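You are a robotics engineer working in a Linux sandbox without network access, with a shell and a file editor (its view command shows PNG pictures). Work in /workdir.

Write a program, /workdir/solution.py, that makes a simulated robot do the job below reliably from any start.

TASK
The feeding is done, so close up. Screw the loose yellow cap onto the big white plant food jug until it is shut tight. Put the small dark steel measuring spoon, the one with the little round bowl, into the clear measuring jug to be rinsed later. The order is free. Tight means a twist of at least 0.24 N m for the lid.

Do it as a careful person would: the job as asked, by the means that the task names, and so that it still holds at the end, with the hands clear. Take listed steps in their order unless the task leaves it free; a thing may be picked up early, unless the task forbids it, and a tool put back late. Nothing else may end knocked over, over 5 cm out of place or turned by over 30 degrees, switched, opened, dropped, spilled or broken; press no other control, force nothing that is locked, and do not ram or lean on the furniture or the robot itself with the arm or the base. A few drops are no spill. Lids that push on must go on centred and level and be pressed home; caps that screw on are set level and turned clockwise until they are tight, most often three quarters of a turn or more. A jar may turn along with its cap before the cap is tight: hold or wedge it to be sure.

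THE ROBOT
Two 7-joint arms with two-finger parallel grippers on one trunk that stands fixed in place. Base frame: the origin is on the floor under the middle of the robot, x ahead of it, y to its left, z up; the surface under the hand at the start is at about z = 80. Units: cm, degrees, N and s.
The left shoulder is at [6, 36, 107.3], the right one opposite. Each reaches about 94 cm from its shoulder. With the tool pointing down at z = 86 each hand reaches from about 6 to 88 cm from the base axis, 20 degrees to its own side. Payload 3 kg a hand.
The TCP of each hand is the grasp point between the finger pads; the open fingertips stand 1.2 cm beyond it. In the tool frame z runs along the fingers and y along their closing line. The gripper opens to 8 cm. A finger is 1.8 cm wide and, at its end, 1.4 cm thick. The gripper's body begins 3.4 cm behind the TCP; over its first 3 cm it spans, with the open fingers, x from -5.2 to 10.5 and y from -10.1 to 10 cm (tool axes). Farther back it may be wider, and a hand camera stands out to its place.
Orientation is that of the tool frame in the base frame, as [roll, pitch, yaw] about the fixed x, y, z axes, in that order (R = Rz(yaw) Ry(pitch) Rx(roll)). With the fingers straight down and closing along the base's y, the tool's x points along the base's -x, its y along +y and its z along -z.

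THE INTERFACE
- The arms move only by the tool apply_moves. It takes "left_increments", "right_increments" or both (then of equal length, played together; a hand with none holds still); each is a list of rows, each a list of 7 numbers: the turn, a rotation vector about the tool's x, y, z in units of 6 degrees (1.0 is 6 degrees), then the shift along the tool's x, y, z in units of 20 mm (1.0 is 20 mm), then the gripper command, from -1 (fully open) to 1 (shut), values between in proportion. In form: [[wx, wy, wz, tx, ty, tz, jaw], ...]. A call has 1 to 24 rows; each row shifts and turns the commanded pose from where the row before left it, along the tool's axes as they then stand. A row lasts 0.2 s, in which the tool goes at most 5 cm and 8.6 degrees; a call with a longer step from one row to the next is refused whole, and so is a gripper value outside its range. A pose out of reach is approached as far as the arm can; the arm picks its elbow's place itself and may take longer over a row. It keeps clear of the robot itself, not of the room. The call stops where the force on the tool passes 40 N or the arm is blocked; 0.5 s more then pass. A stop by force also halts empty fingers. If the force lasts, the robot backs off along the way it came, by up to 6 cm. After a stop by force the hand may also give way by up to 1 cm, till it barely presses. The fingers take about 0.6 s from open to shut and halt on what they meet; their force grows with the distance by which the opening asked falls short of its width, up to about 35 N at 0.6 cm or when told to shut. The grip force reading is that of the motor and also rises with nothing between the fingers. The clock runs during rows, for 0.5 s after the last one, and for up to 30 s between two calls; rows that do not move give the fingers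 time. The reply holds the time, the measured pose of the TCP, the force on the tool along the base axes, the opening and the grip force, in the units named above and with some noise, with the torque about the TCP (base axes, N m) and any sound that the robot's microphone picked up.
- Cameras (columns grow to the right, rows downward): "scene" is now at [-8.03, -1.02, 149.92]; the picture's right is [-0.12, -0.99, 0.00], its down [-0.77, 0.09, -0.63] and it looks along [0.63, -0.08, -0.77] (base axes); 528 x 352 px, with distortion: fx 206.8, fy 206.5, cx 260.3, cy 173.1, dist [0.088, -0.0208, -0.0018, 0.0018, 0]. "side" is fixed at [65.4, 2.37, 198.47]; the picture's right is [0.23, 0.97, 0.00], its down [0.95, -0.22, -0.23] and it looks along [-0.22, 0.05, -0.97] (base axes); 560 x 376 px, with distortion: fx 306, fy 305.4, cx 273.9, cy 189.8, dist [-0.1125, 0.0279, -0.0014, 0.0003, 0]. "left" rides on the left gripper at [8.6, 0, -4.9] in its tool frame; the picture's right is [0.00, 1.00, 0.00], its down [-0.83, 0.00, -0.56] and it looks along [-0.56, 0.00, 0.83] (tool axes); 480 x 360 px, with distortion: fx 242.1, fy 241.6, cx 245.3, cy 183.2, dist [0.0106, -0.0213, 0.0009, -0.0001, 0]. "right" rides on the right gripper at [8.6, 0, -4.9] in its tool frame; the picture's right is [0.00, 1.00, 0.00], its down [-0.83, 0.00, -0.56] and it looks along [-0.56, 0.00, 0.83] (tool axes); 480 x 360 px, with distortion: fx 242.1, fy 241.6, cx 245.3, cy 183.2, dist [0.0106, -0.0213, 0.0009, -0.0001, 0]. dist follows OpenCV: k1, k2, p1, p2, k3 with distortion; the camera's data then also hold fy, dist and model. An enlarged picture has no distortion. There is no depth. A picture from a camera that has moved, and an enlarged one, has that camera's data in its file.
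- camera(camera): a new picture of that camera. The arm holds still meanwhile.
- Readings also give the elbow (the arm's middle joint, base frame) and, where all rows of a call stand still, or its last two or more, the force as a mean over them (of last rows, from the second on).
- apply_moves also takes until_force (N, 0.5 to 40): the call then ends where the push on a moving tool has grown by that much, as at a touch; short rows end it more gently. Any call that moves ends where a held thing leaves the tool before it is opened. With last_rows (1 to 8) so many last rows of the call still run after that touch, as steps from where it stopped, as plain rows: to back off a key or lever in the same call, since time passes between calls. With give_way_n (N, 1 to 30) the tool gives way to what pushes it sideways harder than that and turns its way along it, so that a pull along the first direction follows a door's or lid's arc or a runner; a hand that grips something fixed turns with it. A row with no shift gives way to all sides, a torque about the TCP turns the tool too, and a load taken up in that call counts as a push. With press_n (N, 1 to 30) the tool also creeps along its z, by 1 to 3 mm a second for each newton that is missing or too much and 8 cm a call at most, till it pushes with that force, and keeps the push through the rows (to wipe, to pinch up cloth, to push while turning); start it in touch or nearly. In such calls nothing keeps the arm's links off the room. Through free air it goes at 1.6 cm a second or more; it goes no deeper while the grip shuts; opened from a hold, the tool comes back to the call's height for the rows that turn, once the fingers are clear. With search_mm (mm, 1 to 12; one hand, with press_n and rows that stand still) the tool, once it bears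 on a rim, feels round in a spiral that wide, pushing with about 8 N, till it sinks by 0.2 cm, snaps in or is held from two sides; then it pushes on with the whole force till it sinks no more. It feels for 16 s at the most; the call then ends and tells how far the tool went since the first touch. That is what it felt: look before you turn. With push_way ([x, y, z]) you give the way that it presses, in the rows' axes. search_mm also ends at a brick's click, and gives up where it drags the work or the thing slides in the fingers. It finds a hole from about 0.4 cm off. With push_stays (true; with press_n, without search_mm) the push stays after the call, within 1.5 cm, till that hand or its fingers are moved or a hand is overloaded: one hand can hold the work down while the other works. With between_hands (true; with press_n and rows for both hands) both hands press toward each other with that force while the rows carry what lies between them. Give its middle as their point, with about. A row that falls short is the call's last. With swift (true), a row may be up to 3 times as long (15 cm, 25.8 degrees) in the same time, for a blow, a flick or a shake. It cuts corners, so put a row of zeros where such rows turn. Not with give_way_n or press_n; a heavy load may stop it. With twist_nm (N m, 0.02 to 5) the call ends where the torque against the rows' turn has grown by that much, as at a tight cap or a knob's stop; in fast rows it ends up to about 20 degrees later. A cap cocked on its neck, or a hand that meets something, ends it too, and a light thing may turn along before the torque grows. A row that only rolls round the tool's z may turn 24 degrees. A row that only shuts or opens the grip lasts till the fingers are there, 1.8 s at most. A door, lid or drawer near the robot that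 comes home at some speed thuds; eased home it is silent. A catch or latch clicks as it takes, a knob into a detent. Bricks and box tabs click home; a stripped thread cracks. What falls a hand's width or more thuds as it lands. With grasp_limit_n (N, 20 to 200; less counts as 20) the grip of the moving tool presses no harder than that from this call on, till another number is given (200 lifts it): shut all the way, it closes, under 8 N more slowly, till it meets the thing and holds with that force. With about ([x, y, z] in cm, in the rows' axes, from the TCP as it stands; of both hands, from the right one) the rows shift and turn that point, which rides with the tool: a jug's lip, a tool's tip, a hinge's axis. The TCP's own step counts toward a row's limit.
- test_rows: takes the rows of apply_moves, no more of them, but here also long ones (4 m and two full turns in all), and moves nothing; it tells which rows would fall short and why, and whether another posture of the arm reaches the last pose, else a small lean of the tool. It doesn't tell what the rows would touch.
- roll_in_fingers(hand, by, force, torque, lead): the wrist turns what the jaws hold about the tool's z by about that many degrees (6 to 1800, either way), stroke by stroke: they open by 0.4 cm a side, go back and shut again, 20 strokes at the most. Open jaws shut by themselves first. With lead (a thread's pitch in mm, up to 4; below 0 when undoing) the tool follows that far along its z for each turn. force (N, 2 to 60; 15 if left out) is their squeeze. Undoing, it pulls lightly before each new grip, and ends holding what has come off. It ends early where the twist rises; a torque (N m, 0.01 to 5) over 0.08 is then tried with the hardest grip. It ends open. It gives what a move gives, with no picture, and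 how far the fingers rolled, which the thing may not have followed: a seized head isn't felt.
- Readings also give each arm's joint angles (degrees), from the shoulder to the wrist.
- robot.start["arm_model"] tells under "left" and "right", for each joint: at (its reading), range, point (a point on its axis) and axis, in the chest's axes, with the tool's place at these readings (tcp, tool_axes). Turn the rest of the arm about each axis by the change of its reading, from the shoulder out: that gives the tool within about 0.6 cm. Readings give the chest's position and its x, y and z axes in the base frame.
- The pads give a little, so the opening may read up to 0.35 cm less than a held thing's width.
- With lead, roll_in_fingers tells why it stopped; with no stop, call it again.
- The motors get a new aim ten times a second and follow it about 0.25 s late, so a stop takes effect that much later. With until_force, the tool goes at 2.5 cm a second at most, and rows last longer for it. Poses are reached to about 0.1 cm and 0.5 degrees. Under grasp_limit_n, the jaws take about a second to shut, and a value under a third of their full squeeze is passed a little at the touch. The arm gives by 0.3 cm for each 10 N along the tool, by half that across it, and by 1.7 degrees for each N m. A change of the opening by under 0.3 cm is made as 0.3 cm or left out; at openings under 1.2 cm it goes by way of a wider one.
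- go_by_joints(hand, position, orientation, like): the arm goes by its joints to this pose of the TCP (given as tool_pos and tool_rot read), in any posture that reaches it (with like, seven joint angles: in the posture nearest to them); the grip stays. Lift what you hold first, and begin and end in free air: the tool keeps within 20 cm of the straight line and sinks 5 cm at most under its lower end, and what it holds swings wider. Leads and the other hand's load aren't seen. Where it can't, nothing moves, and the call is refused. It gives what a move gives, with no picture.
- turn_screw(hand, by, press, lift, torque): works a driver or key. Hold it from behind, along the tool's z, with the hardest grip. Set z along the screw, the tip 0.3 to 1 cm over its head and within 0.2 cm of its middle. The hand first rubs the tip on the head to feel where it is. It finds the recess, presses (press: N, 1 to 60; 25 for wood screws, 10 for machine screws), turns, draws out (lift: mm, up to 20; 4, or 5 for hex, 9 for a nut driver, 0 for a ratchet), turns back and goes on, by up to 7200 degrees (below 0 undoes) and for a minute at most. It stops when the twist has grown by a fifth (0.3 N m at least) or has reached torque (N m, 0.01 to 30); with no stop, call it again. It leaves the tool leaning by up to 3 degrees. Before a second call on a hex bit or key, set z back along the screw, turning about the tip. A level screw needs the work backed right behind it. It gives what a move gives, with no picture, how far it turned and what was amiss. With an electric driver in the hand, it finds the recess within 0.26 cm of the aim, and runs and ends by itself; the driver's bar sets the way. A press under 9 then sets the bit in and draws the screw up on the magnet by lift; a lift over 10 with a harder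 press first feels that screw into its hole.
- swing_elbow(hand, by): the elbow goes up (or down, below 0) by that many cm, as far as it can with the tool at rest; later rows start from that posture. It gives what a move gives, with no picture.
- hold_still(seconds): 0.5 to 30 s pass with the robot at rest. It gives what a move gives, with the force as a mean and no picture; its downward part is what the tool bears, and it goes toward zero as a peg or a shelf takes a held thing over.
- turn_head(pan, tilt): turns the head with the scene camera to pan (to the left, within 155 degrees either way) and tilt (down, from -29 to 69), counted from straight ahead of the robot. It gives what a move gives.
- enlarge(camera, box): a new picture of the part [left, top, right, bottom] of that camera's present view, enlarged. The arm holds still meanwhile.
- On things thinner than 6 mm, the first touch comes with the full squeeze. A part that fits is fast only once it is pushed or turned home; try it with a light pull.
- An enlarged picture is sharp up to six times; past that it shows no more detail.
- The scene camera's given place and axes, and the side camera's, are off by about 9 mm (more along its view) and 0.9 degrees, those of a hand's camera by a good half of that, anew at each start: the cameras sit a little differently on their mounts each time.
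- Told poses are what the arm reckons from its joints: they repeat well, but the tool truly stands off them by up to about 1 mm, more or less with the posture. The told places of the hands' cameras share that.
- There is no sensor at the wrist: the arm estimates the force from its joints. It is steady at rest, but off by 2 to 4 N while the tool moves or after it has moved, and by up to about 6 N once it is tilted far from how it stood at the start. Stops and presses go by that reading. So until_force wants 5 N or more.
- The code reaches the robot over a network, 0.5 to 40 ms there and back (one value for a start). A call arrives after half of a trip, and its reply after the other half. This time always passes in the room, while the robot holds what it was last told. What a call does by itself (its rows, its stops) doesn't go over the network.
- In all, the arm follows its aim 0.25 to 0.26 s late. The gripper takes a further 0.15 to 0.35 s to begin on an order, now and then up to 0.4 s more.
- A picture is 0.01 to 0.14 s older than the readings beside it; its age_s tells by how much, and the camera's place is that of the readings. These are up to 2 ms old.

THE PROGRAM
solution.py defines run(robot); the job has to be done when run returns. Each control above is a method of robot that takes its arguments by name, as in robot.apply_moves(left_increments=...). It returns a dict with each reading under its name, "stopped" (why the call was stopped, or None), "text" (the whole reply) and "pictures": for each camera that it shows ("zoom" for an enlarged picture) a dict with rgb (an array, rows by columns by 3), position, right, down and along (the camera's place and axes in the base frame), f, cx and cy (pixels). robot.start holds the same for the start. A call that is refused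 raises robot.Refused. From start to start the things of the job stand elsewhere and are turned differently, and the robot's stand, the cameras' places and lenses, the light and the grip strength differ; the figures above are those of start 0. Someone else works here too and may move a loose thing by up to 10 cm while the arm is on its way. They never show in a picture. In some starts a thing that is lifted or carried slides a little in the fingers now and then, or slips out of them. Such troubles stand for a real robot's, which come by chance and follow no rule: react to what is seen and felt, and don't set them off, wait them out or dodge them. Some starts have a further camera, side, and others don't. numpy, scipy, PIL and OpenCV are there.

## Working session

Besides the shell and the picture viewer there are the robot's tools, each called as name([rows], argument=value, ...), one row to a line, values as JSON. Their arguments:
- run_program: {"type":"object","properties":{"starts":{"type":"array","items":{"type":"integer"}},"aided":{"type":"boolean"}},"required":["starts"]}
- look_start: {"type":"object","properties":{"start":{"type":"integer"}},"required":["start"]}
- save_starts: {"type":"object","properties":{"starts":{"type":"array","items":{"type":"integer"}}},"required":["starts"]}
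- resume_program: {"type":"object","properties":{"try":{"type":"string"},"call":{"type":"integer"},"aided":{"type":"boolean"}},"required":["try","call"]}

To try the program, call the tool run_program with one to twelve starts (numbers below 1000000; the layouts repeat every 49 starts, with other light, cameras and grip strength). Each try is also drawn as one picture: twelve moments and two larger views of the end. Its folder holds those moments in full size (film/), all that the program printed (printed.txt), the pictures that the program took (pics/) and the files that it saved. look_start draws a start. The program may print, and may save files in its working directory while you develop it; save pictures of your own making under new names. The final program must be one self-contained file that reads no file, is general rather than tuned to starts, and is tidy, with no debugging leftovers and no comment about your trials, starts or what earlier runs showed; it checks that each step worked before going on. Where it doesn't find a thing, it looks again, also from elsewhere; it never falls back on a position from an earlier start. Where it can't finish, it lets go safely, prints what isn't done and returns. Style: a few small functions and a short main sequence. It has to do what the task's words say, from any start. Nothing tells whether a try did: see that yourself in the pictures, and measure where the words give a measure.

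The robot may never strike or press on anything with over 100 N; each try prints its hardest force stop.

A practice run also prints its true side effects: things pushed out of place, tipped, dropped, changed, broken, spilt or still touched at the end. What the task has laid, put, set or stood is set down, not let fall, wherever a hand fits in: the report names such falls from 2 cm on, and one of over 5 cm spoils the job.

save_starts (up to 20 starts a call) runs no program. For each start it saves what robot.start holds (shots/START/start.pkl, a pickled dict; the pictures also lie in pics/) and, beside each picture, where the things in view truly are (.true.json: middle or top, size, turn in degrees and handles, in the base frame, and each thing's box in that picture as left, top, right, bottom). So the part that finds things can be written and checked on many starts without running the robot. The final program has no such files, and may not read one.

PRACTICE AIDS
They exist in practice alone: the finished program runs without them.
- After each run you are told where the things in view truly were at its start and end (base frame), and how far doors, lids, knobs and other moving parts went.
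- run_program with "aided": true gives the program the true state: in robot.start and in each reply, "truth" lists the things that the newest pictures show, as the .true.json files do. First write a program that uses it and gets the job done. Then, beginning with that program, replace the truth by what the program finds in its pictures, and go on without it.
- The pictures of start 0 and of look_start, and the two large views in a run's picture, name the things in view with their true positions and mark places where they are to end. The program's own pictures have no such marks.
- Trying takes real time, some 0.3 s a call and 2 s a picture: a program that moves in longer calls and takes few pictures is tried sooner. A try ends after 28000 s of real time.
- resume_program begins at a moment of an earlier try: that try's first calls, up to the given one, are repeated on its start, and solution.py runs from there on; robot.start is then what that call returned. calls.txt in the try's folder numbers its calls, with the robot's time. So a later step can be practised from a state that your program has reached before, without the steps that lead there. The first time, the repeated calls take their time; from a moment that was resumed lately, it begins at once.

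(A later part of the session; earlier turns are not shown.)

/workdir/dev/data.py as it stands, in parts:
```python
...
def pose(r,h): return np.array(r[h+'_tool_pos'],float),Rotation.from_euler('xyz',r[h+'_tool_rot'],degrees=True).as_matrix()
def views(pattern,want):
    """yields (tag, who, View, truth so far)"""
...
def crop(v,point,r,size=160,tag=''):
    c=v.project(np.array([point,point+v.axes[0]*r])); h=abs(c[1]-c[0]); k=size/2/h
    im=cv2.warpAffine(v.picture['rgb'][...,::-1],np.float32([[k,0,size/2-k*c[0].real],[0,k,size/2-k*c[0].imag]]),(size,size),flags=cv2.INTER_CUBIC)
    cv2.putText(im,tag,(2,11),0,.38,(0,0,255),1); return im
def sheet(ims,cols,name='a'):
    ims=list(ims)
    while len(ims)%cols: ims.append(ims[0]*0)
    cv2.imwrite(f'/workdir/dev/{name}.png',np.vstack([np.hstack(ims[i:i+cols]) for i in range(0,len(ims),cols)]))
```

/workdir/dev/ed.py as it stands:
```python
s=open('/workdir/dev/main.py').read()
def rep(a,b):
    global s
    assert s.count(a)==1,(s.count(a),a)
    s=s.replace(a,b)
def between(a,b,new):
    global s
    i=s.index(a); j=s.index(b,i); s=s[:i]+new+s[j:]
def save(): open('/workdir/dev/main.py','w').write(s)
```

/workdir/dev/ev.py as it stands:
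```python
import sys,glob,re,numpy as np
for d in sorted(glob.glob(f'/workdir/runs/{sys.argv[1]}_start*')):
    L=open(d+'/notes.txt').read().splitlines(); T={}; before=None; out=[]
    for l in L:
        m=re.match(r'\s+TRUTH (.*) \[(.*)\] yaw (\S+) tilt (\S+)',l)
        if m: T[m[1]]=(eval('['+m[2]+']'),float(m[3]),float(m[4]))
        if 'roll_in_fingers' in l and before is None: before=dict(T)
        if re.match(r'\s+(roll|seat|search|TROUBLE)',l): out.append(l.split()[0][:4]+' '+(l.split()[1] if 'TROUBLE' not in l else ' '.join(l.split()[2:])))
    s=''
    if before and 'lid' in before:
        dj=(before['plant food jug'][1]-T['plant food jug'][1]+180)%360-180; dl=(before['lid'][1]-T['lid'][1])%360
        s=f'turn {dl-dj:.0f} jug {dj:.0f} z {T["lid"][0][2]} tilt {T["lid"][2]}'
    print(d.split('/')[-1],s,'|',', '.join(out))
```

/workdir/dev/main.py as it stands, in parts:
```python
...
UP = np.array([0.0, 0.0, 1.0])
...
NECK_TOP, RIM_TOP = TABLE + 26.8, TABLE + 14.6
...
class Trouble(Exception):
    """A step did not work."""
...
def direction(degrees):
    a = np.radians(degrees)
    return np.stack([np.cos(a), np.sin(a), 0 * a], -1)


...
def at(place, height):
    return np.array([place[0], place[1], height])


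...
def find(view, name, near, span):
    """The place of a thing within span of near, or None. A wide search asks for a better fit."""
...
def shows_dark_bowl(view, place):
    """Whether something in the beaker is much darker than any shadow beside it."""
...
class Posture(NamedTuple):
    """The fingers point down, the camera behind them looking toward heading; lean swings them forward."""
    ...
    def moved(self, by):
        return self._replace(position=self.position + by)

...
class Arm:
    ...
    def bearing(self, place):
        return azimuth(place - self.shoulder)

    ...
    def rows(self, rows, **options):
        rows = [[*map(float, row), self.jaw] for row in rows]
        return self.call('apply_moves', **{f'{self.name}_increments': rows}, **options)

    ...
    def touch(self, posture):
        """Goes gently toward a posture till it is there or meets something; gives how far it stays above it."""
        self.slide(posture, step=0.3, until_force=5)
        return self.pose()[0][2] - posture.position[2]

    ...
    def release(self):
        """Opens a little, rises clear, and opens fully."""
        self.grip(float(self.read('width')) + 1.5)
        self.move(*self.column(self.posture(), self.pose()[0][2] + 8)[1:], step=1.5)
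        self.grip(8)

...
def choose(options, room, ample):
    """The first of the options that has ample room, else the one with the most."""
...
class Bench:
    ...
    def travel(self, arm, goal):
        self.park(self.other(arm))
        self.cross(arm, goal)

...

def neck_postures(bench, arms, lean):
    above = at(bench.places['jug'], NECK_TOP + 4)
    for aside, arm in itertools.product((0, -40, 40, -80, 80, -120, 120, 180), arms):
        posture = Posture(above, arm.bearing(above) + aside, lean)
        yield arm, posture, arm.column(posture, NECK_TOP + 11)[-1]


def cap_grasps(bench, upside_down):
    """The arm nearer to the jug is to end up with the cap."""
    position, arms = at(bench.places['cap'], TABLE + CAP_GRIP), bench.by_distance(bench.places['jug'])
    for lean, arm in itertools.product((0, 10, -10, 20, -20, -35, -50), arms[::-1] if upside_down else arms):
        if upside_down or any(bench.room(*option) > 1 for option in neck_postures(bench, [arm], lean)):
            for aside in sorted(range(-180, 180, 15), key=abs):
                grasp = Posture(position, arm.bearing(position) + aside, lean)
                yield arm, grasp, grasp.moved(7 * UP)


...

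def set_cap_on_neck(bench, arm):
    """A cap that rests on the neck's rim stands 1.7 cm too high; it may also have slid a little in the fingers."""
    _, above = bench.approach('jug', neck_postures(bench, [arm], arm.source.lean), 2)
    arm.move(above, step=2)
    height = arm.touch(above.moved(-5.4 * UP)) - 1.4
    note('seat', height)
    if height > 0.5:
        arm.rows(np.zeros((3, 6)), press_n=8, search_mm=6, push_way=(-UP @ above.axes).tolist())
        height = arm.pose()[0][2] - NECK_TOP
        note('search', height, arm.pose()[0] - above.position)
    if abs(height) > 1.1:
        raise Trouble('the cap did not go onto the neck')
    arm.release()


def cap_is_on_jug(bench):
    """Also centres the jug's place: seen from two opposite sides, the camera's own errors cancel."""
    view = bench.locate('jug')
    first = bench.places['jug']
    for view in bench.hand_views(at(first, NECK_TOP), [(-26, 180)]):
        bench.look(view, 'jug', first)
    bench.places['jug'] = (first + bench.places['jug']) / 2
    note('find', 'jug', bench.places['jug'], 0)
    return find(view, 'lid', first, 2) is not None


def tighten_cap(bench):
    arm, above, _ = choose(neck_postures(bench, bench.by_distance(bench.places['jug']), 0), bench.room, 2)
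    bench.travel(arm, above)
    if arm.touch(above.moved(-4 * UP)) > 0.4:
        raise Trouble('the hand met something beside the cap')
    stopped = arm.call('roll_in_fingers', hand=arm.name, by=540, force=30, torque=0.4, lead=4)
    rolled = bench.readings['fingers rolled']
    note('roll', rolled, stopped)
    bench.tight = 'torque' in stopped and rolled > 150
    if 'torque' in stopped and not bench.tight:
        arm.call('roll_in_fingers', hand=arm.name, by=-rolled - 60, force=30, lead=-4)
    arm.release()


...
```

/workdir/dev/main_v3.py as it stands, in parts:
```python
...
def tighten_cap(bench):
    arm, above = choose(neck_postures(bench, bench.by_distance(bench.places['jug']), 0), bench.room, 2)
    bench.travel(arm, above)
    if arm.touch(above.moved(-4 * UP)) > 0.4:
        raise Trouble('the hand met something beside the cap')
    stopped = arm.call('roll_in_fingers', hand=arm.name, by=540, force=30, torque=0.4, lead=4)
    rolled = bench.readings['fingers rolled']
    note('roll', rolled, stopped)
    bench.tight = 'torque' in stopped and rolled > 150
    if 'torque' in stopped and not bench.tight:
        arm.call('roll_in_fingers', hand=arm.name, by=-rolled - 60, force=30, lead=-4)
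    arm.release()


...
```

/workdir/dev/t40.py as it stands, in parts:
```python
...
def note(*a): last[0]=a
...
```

run_program(starts=[245,248,249,251,252,253,263,274,281,285,291,293], aided=true)

```text
start 245: the program ran to its end; ended at 703 s after 292 calls; force stops 0; side effects: none; picture: runs/034_start245/film.png
truly, at the start (base frame, cm): plant food jug middle [34.2, 1.6, 93.4], turned -97.0 degrees; measuring spoon middle [81.0, 10.6, 80.4], turned -25.0 degrees; measuring jug middle [62.1, 26.5, 87.3], turned -90.0 degrees; grow bag rim middle [42.9, 63.6, 99.3]
truly, at the end (base frame, cm): plant food jug middle [34.2, 1.6, 93.4], turned -97.0 degrees; measuring spoon middle [61.5, 29.6, 85.1], turned -70.0 degrees; measuring jug middle [62.1, 26.5, 87.3], turned -90.0 degrees; grow bag rim middle [42.9, 63.6, 99.3]
close_jug: the jug is not where it was
close_jug: the jug is not where it was
close_jug: the jug is not where it was
close_jug: the jug is not where it was
close_jug: the jug is not where it was
close_jug: the jug is not where it was
close_jug: the jug is not where it was
close_jug: the jug is not where it was
close_jug: the jug is not where it was
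close_jug: the jug is not where it was
Not done: the cap is not screwed tight on the plant food jug.

start 248: the program ran to its end; ended at 190 s after 82 calls; force stops 0; side effects: none; picture: runs/034_start248/film.png
truly, at the start (base frame, cm): plant food jug middle [27.0, -0.5, 93.4], turned 169.0 degrees; measuring spoon middle [76.0, 10.6, 80.4], turned -25.0 degrees; measuring jug middle [57.1, 26.5, 87.3], turned -90.0 degrees; pouch top middle [76.9, -5.8, 92.7]; grow bag rim middle [37.9, 63.6, 99.3]
truly, at the end (base frame, cm): plant food jug middle [27.0, -0.5, 93.4], turned 165.0 degrees; measuring spoon middle [56.6, 29.7, 85.0], turned -65.0 degrees; measuring jug middle [57.1, 26.6, 87.3], turned -90.0 degrees; grow bag rim middle [37.9, 63.6, 99.3]

start 249: the program ran to its end; ended at 337 s after 139 calls; force stops 0; side effects: none; picture: runs/034_start249/film.png
truly, at the start (base frame, cm): plant food jug middle [46.6, -20.9, 93.4], turned -10.0 degrees; measuring spoon middle [76.0, -14.4, 80.4], turned -25.0 degrees; measuring jug middle [57.1, 1.5, 87.3], turned -90.0 degrees; grow bag rim middle [37.9, 38.6, 99.3]
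truly, at the end (base frame, cm): plant food jug middle [46.6, -21.0, 93.4], turned -13.0 degrees; measuring spoon middle [57.4, 3.9, 84.2], turned -82.0 degrees; measuring jug middle [57.1, 1.5, 87.3], turned -90.0 degrees; grow bag rim middle [37.9, 38.6, 99.3]; lid middle [46.6, -21.0, 106.1], turned 28.0 degrees
put_spoon_in_beaker: the thing slipped out of the fingers
close_jug: the cap did not go onto the neck

start 251: the program ran to its end; ended at 190 s after 82 calls; force stops 0; side effects: none; picture: runs/034_start251/film.png
truly, at the start (base frame, cm): plant food jug middle [30.5, -6.3, 93.4], turned -68.0 degrees; measuring spoon middle [76.0, 5.6, 80.4], turned -25.0 degrees; measuring jug middle [57.1, 21.5, 87.3], turned -90.0 degrees; grow bag rim middle [37.9, 58.6, 99.3]
truly, at the end (base frame, cm): plant food jug middle [30.4, -6.3, 93.4], turned -72.0 degrees; measuring spoon middle [56.7, 24.6, 85.0], turned -65.0 degrees; measuring jug middle [57.1, 21.5, 87.3], turned -90.0 degrees; grow bag rim middle [37.9, 58.6, 99.3]

start 252: the program ran to its end; ended at 179 s after 80 calls; force stops 0; side effects: none; picture: runs/034_start252/film.png
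truly, at the start (base frame, cm): plant food jug middle [43.2, 0.3, 93.4], turned -27.0 degrees; measuring spoon middle [76.0, 10.6, 80.4], turned -25.0 degrees; measuring jug middle [57.1, 26.5, 87.3], turned -90.0 degrees
truly, at the end (base frame, cm): plant food jug middle [43.2, 0.4, 93.4], turned -31.0 degrees; measuring spoon middle [56.5, 29.7, 85.1], turned -66.0 degrees; measuring jug middle [57.1, 26.6, 87.3], turned -90.0 degrees; grow bag rim middle [37.9, 63.6, 99.3]

start 253: the program ran to its end; ended at 265 s after 109 calls; force stops 0; side effects: none; picture: runs/034_start253/film.png
truly, at the start (base frame, cm): plant food jug middle [50.1, -25.9, 93.4], turned -174.0 degrees; measuring spoon middle [81.0, -19.4, 80.4], turned -25.0 degrees; measuring jug middle [62.1, -3.5, 87.3], turned -90.0 degrees
truly, at the end (base frame, cm): plant food jug middle [50.1, -25.9, 93.4], turned -175.0 degrees; measuring spoon middle [62.8, -1.9, 84.5], turned -168.0 degrees; measuring jug middle [62.1, -3.4, 87.3], turned -90.0 degrees; grow bag rim middle [42.9, 33.6, 99.3]; lid middle [50.1, -25.9, 106.1], turned -42.0 degrees
close_jug: the jug is not where it was

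start 263: the program ran to its end; ended at 1070 s after 413 calls; force stops 0; side effects: none; picture: runs/034_start263/film.png
truly, at the start (base frame, cm): plant food jug middle [34.5, -21.2, 93.4], turned 1.0 degrees; measuring spoon middle [76.0, -14.4, 80.4], turned -25.0 degrees; measuring jug middle [57.1, 1.5, 87.3], turned -90.0 degrees; pouch top middle [76.9, -30.8, 92.7]; grow bag rim middle [37.9, 38.6, 99.3]
truly, at the end (base frame, cm): plant food jug middle [34.6, -21.2, 93.4], turned 1.0 degrees; measuring spoon middle [57.4, 5.0, 84.9], turned -81.0 degrees; measuring jug middle [57.1, 1.6, 87.3], turned -90.0 degrees; grow bag rim middle [37.9, 38.6, 99.3]
close_jug: the cap did not go onto the neck
close_jug: the cap did not go onto the neck
close_jug: the cap did not go onto the neck
close_jug: the cap did not go onto the neck
close_jug: the cap did not go onto the neck
close_jug: the cap did not go onto the neck
close_jug: the cap did not go onto the neck
close_jug: the cap did not go onto the neck
close_jug: the cap did not go onto the neck
close_jug: the cap did not go onto the neck
Not done: the cap is not screwed tight on the plant food jug.

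start 274: the program ran to its end; ended at 196 s after 83 calls; force stops 0; side effects: none; picture: runs/034_start274/film.png
truly, at the start (base frame, cm): plant food jug middle [42.2, -10.2, 93.4], turned 58.0 degrees; measuring spoon middle [81.0, 0.6, 80.4], turned -25.0 degrees; measuring jug middle [62.1, 16.5, 87.3], turned -90.0 degrees
truly, at the end (base frame, cm): plant food jug middle [42.2, -10.1, 93.4], turned 54.0 degrees; measuring spoon middle [62.2, 20.0, 84.9], turned -82.0 degrees; measuring jug middle [62.1, 16.6, 87.3], turned -90.0 degrees; grow bag rim middle [42.9, 53.6, 99.3]

start 281: the program ran to its end; ended at 1018 s after 352 calls; force stops 0; side effects: none; picture: runs/034_start281/film.png
truly, at the start (base frame, cm): plant food jug middle [22.9, -1.4, 93.4], turned -85.0 degrees; measuring spoon middle [76.0, 5.6, 80.4], turned -25.0 degrees; measuring jug middle [57.1, 21.5, 87.3], turned -90.0 degrees; grow bag rim middle [37.9, 58.6, 99.3]; pouch top middle [76.9, -10.8, 92.7]
truly, at the end (base frame, cm): plant food jug middle [22.9, -1.5, 93.4], turned -85.0 degrees; measuring spoon middle [56.7, 24.6, 85.0], turned -65.0 degrees; measuring jug middle [57.1, 21.5, 87.3], turned -90.0 degrees; grow bag rim middle [37.9, 58.6, 99.3]
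close_jug: the cap did not go onto the neck
close_jug: the cap did not go onto the neck
close_jug: the cap did not go onto the neck
close_jug: the cap did not go onto the neck
close_jug: the cap did not go onto the neck
close_jug: the cap did not go onto the neck
close_jug: the cap did not go onto the neck
close_jug: the cap did not go onto the neck
close_jug: the cap did not go onto the neck
close_jug: the cap did not go onto the neck
Not done: the cap is not screwed tight on the plant food jug.

start 285: the program ran to its end; ended at 186 s after 82 calls; force stops 0; side effects: none; picture: runs/034_start285/film.png
truly, at the start (base frame, cm): plant food jug middle [46.9, -4.5, 93.4], turned 72.0 degrees; measuring spoon middle [76.0, 5.6, 80.4], turned -25.0 degrees; measuring jug middle [57.1, 21.5, 87.3], turned -90.0 degrees; grow bag rim middle [37.9, 58.6, 99.3]
truly, at the end (base frame, cm): plant food jug middle [46.9, -4.5, 93.4], turned 71.0 degrees; measuring spoon middle [57.2, 23.9, 84.5], turned -68.0 degrees; measuring jug middle [57.1, 21.5, 87.3], turned -90.0 degrees; grow bag rim middle [37.9, 58.6, 99.3]

start 291: the program ran to its end; ended at 209 s after 84 calls; force stops 0; side effects: none; picture: runs/034_start291/film.png
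truly, at the start (base frame, cm): plant food jug middle [49.2, -16.8, 93.4], turned -9.0 degrees; measuring spoon middle [81.0, -9.4, 80.4], turned -25.0 degrees; measuring jug middle [62.1, 6.5, 87.3], turned -90.0 degrees; grow bag rim middle [42.9, 43.6, 99.3]
truly, at the end (base frame, cm): plant food jug middle [49.2, -16.8, 93.4], turned -12.0 degrees; measuring spoon middle [61.9, 8.8, 84.4], turned -68.0 degrees; measuring jug middle [62.1, 6.5, 87.3], turned -90.0 degrees; grow bag rim middle [42.9, 43.6, 99.3]

start 293: the program ran to its end; ended at 701 s after 321 calls; force stops 0; side effects: none; picture: runs/034_start293/film.png
truly, at the start (base frame, cm): plant food jug middle [56.8, -23.5, 93.4], turned -93.0 degrees; measuring spoon middle [81.0, -19.4, 80.4], turned -25.0 degrees; measuring jug middle [62.1, -3.5, 87.3], turned -90.0 degrees; grow bag rim middle [42.9, 33.6, 99.3]
truly, at the end (base frame, cm): plant food jug middle [56.8, -23.5, 93.4], turned -93.0 degrees; measuring spoon middle [63.1, -2.4, 84.7], turned 160.0 degrees; measuring jug middle [62.1, -3.5, 87.3], turned -90.0 degrees; grow bag rim middle [42.9, 33.6, 99.3]
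close_jug: the jug is not where it was
close_jug: the jug is not where it was
close_jug: the jug is not where it was
close_jug: the jug is not where it was
close_jug: the jug is not where it was
close_jug: the jug is not where it was
close_jug: the jug is not where it was
close_jug: the jug is not where it was
close_jug: the jug is not where it was
close_jug: the jug is not where it was
Not done: the cap is not screwed tight on the plant food jug.
```

```bash
cd /workdir && python3 dev/ev.py 034; grep -h "inside\|dark" runs/034_*/notes.txt | sort | tr '\n' ' ' | sed 's/  */ /g'
```

```text
034_start245  | TROU the jug is not where it was, TROU the jug is not where it was, TROU the jug is not where it was, TROU the jug is not where it was, TROU the jug is not where it was, TROU the jug is not where it was, TROU the jug is not where it was, TROU the jug is not where it was, TROU the jug is not where it was, TROU the jug is not where it was
034_start248 turn 264 jug 4 z 106.1 tilt 0.0 | seat 1.68, sear 0.10, roll 246.00
034_start249 turn 263 jug 3 z 106.1 tilt 0.0 | TROU the thing slipped out of the fingers, seat 1.64, sear 1.61, TROU the cap did not go onto the neck, seat 1.49, sear -0.06, roll 246.00
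034_start251 turn 265 jug 4 z 106.1 tilt 0.0 | seat 1.57, sear 0.01, roll 256.00
034_start252 turn 264 jug 4 z 106.1 tilt 0.0 | seat 1.80, sear 0.25, roll 244.00
034_start253 turn 324 jug 0 z 106.1 tilt 0.0 | TROU the jug is not where it was, seat 1.58, sear 0.07, roll 309.00
034_start263  | seat 1.57, sear 1.54, TROU the cap did not go onto the neck, seat 1.55, sear 1.51, TROU the cap did not go onto the neck, seat 1.63, sear 1.62, TROU the cap did not go onto the neck, seat 1.57, sear 1.59, TROU the cap did not go onto the neck, seat 1.55, sear 1.50, TROU the cap did not go onto the neck, seat 1.59, sear 1.57, TROU the cap did not go onto the neck, seat 1.54, sear 1.53, TROU the cap did not go onto the neck, seat 1.61, sear 1.68, TROU the cap did not go onto the neck, seat 1.55, sear 1.57, TROU the cap did not go onto the neck, seat 1.62, sear 1.60, TROU the cap did not go onto the neck
034_start274 turn 263 jug 4 z 106.1 tilt 0.0 | seat 2.33, sear 0.15, roll 246.00
034_start281  | seat 1.56, sear 1.47, TROU the cap did not go onto the neck, seat 1.45, sear 1.44, TROU the cap did not go onto the neck, seat 1.53, sear 1.48, TROU the cap did not go onto the neck, seat 1.68, sear 1.64, TROU the cap did not go onto the neck, seat 1.72, sear 1.69, TROU the cap did not go onto the neck, seat 1.43, sear 1.36, TROU the cap did not go onto the neck, seat 1.48, sear 1.44, TROU the cap did not go onto the neck, seat 1.50, sear 1.45, TROU the cap did not go onto the neck, seat 1.47, sear 1.40, TROU the cap did not go onto the neck, seat 1.43, sear 1.43, TROU the cap did not go onto the neck
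034_start285 turn 265 jug 0 z 106.1 tilt 0.0 | seat 1.59, sear 0.11, roll 231.00
034_start291 turn 265 jug 3 z 106.1 tilt 0.0 | seat 1.61, sear 0.18, roll 232.00
034_start293  | TROU the jug is not where it was, TROU the jug is not where it was, TROU the jug is not where it was, TROU the jug is not where it was, TROU the jug is not where it was, TROU the jug is not where it was, TROU the jug is not where it was, TROU the jug is not where it was, TROU the jug is not where it was, TROU the jug is not where it was
 dark 0.18 dark 0.19 dark 0.19 dark 0.24 dark 0.25 dark 0.25 dark 0.26 dark 0.27 dark 0.31 dark 0.31 dark 0.32 dark 0.56 dark 1.57 inside -0.00 inside -0.01 inside -0.01 inside 0.00 inside 0.00 inside 0.00 inside 0.00 inside 0.01 inside 0.01 inside 0.01 inside 0.01 inside 0.01 inside 0.01 inside 0.01 inside 0.01 inside 0.01 inside 0.01 inside 0.01 inside 0.01 inside 0.01 inside 0.02 inside 0.02 inside 0.02 inside 0.02 inside 0.02 inside 0.02 inside 0.02 inside 0.02 inside 0.02 inside 0.02 inside 0.02 inside 0.02 inside 0.02 inside 0.02 inside 0.03 inside 0.03 inside 0.03 inside 0.03 inside 0.03 inside 0.03 inside 0.03 inside 0.03 inside 0.04 inside 0.05 inside 0.05 inside 0.06 inside 0.06 inside 0.06 inside 0.06 inside 0.07 
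```

```bash
cd /workdir; for s in 245 248 249 251 252 253 263 274 281 285 291 293; do echo -n "$s: "; grep -A2 -m2 "approach<set_cap" runs/034_start$s/notes.txt | grep -A2 camera | grep "find" | sed 's/ yaw.*//; s/  */ /g' | tr '\n' ' '; grep -m1 "find jug .* 0 ERR" runs/034_start$s/notes.txt | sed 's/.*ERR/ two-sided/; s/yaw.*//'; done; grep -l "dark 0.56\|dark 1.57" runs/034_*/notes.txt; grep -H -B3 "dark 0.56\|dark 1.57" runs/034_*/notes.txt | cut -c1-150; python3 - <<'E'
import pickle,cv2,numpy as np
ims=[]
for s in (245,248,249,253,263,274,281,293):
    st,L=pickle.load(open(f'/workdir/runs/034_start{s}/log.pkl','rb'))
    x=[x for x in L if 'approach<set_cap' in x[1]][0]
    im=cv2.resize(list(x[3].values())[0]['rgb'][...,::-1],(400,300),interpolation=cv2.INTER_AREA); cv2.putText(im,f'{s}:{x[0]}',(4,16),0,.6,(0,0,255),2); ims.append(im)
cv2.imwrite('/workdir/dev/a.png',np.vstack([np.hstack(ims[i:i+4]) for i in (0,4)]))
E
```

```text
245:  find lid [34.25 1.57 0. ] 0.29 ERR [0.05 0.17]  find neck [33.96 1.68 0. ] 0.18 ERR [-0.24 0.08]  find lid [33.98 -0.6 0. ] 0.22 ERR [-0.12 -2. ]  find neck [34. 1.69 0. ] 0.21 ERR [-0.2 0.09]  two-sided [-0.1  -0.11] 
248:  find neck [26.85 0.07 0. ] 0.43 ERR [-0.15 0.57]  two-sided [-0.01  0.1 ] 
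249:  find neck [ 46.17 -20.25 0. ] 0.37 ERR [-0.43 0.65]  find neck [ 46.02 -21.2 0. ] 0.37 ERR [-0.58 -0.3 ]  two-sided [0.1  0.05] 
251:  find neck [30.2 -5.5 0. ] 0.36 ERR [-0.3 0.8]  two-sided [0.07 0.04] 
252:  find neck [42.71 0.64 0. ] 0.45 ERR [-0.49 0.34]  two-sided [ 0.02 -0.15] 
253:  find neck [ 49.98 -25.73 0. ] 0.30 ERR [-0.12 0.17]  find neck [ 49.98 -25.71 0. ] 0.32 ERR [-0.12 0.19]  two-sided [-0.03  0.07] 
263:  find neck [ 33.88 -20.15 0. ] 0.32 ERR [-0.62 1.05]  find neck [ 33.95 -20.18 0. ] 0.32 ERR [-0.55 1.02]  two-sided [-0.07  0.02] 
274:  find neck [41.62 -9.48 0. ] 0.35 ERR [-0.58 0.72]  two-sided [ 0.07 -0.07] 
281:  find neck [22.51 -2.42 0. ] 0.36 ERR [-0.39 -1.02]  find neck [22.5 -2.39 0. ] 0.35 ERR [-0.4 -0.99]  two-sided [ 0.08 -0.14] 
285:  find neck [46.23 -4.97 0. ] 0.37 ERR [-0.67 -0.47]  two-sided [-0.12  0.03] 
291:  find neck [ 48.67 -16.13 0. ] 0.37 ERR [-0.53 0.67]  two-sided [ 0.05 -0.02] 
293:  find neck [ 56.59 -23.64 0. ] 0.26 ERR [-0.21 -0.14]  find neck [ 56.59 -23.64 0. ] 0.27 ERR [-0.21 -0.14]  two-sided [ 0.02 -0.14] 
runs/034_start249/notes.txt
runs/034_start263/notes.txt
runs/034_start249/notes.txt-35 go_by_joints go<cross<travel<hand_views t=61.8 left [51.67, 6.29, 119.98] [179.8, -10.0, 147.0] w=8.0 F=[-0.3, -0.5, -0
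runs/034_start249/notes.txt-36 camera view<hand_views<locate<spoon_is_in_beaker<attempt
runs/034_start249/notes.txt-    find beaker [ 57.12   2.66 270.  ] 0.41 ERR [ 0.02 -0.34] yaw -90.0
runs/034_start249/notes.txt:    dark 1.57
--
runs/034_start263/notes.txt-37 go_by_joints go<cross<travel<hand_views t=64.2 left [51.56, 6.5, 120.05] [-179.9, -9.9, 147.1] w=8.02 F=[-0.5, 0.0, -1.
runs/034_start263/notes.txt-38 camera view<hand_views<locate<spoon_is_in_beaker<attempt
runs/034_start263/notes.txt-    find beaker [ 56.58   2.98 274.  ] 0.35 ERR [-0.52 -0.12] yaw -90.0
runs/034_start263/notes.txt:    dark 0.56
```

View /workdir/dev/a.png

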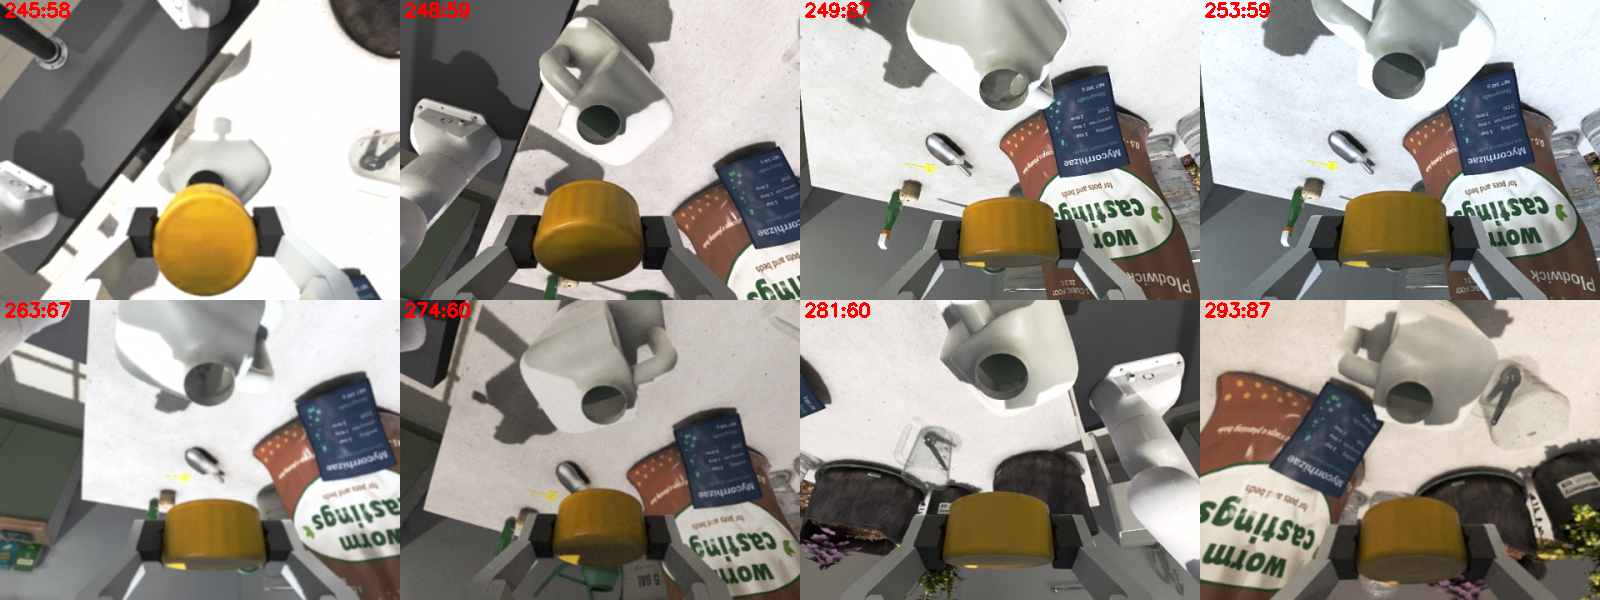

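```bash
cd /workdir/dev && python3 - <<'E'
from ed import *
between("def neck_postures","def cap_grasps",'''def neck_postures(bench, arms, lean):
    above = at(bench.places['jug'], NECK_TOP + 4)
    return [(arm, Posture(above, arm.bearing(above) + aside, lean))
            for aside in (0, -40, 40, -80, 80, -120, 120, 180) for arm in arms]


''')
between("def set_cap_on_neck","def cap_is_on_jug",'''def set_cap_on_neck(bench, arm):
    _, above = choose(neck_postures(bench, [arm], arm.source.lean), bench.room, 2)
    bench.travel(arm, above)
    height = arm.touch(above.moved(-4.7 * UP)) - 0.7
    note('seat', height)
    if height > 0.5:
        arm.rows(np.zeros((3, 6)), press_n=8, search_mm=6, push_way=(-UP @ above.axes).tolist())
        height = arm.pose()[0][2] - NECK_TOP
        note('search', height, arm.pose()[0] - above.position)
    if abs(height) > 0.5:
        raise Trouble('the cap did not go onto the neck')
    arm.release()


''')
rep("arm, above, _ = choose(neck_postures","arm, above = choose(neck_postures")
save()
E
cat > t43.py <<'E'
from data import *
out=[]; main.note=lambda *a: out.append(a)
ims=[];D=[]
for pat in ('02[34]_*','03[0134]_*'):
  for tag,who,v,T in views(pat,lambda who,h:'locate<spoon_is_in' in who and 'lookouts' not in who):
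    t=T['measuring jug']; c=np.r_[np.array(t['centre'][:2])-1.5*direction(t['yaw'])[:2],0]
    p=find(v,'beaker',c,2)
    if p is None: continue
    inside=T['measuring spoon']['centre'][2]>83
    shows_dark_bowl(v,p); s=out[-1][1]; D.append((tag,inside,v.picture,v.eye,v.axes,p))
    ims.append((inside,s,crop(v,at(p,82),12,160,f'{tag} {s:.2f}')))
pickle.dump(D,open('/tmp/dark.pkl','wb'))
a=sorted([x for x in ims if x[0]],key=lambda x:-x[1]); b=sorted([x for x in ims if not x[0]],key=lambda x:x[1]); print(len(a),len(b))
sheet([x[2] for x in a[:16]+b[:8]],8)
E
python3 t43.py
```

```text
52 57
```

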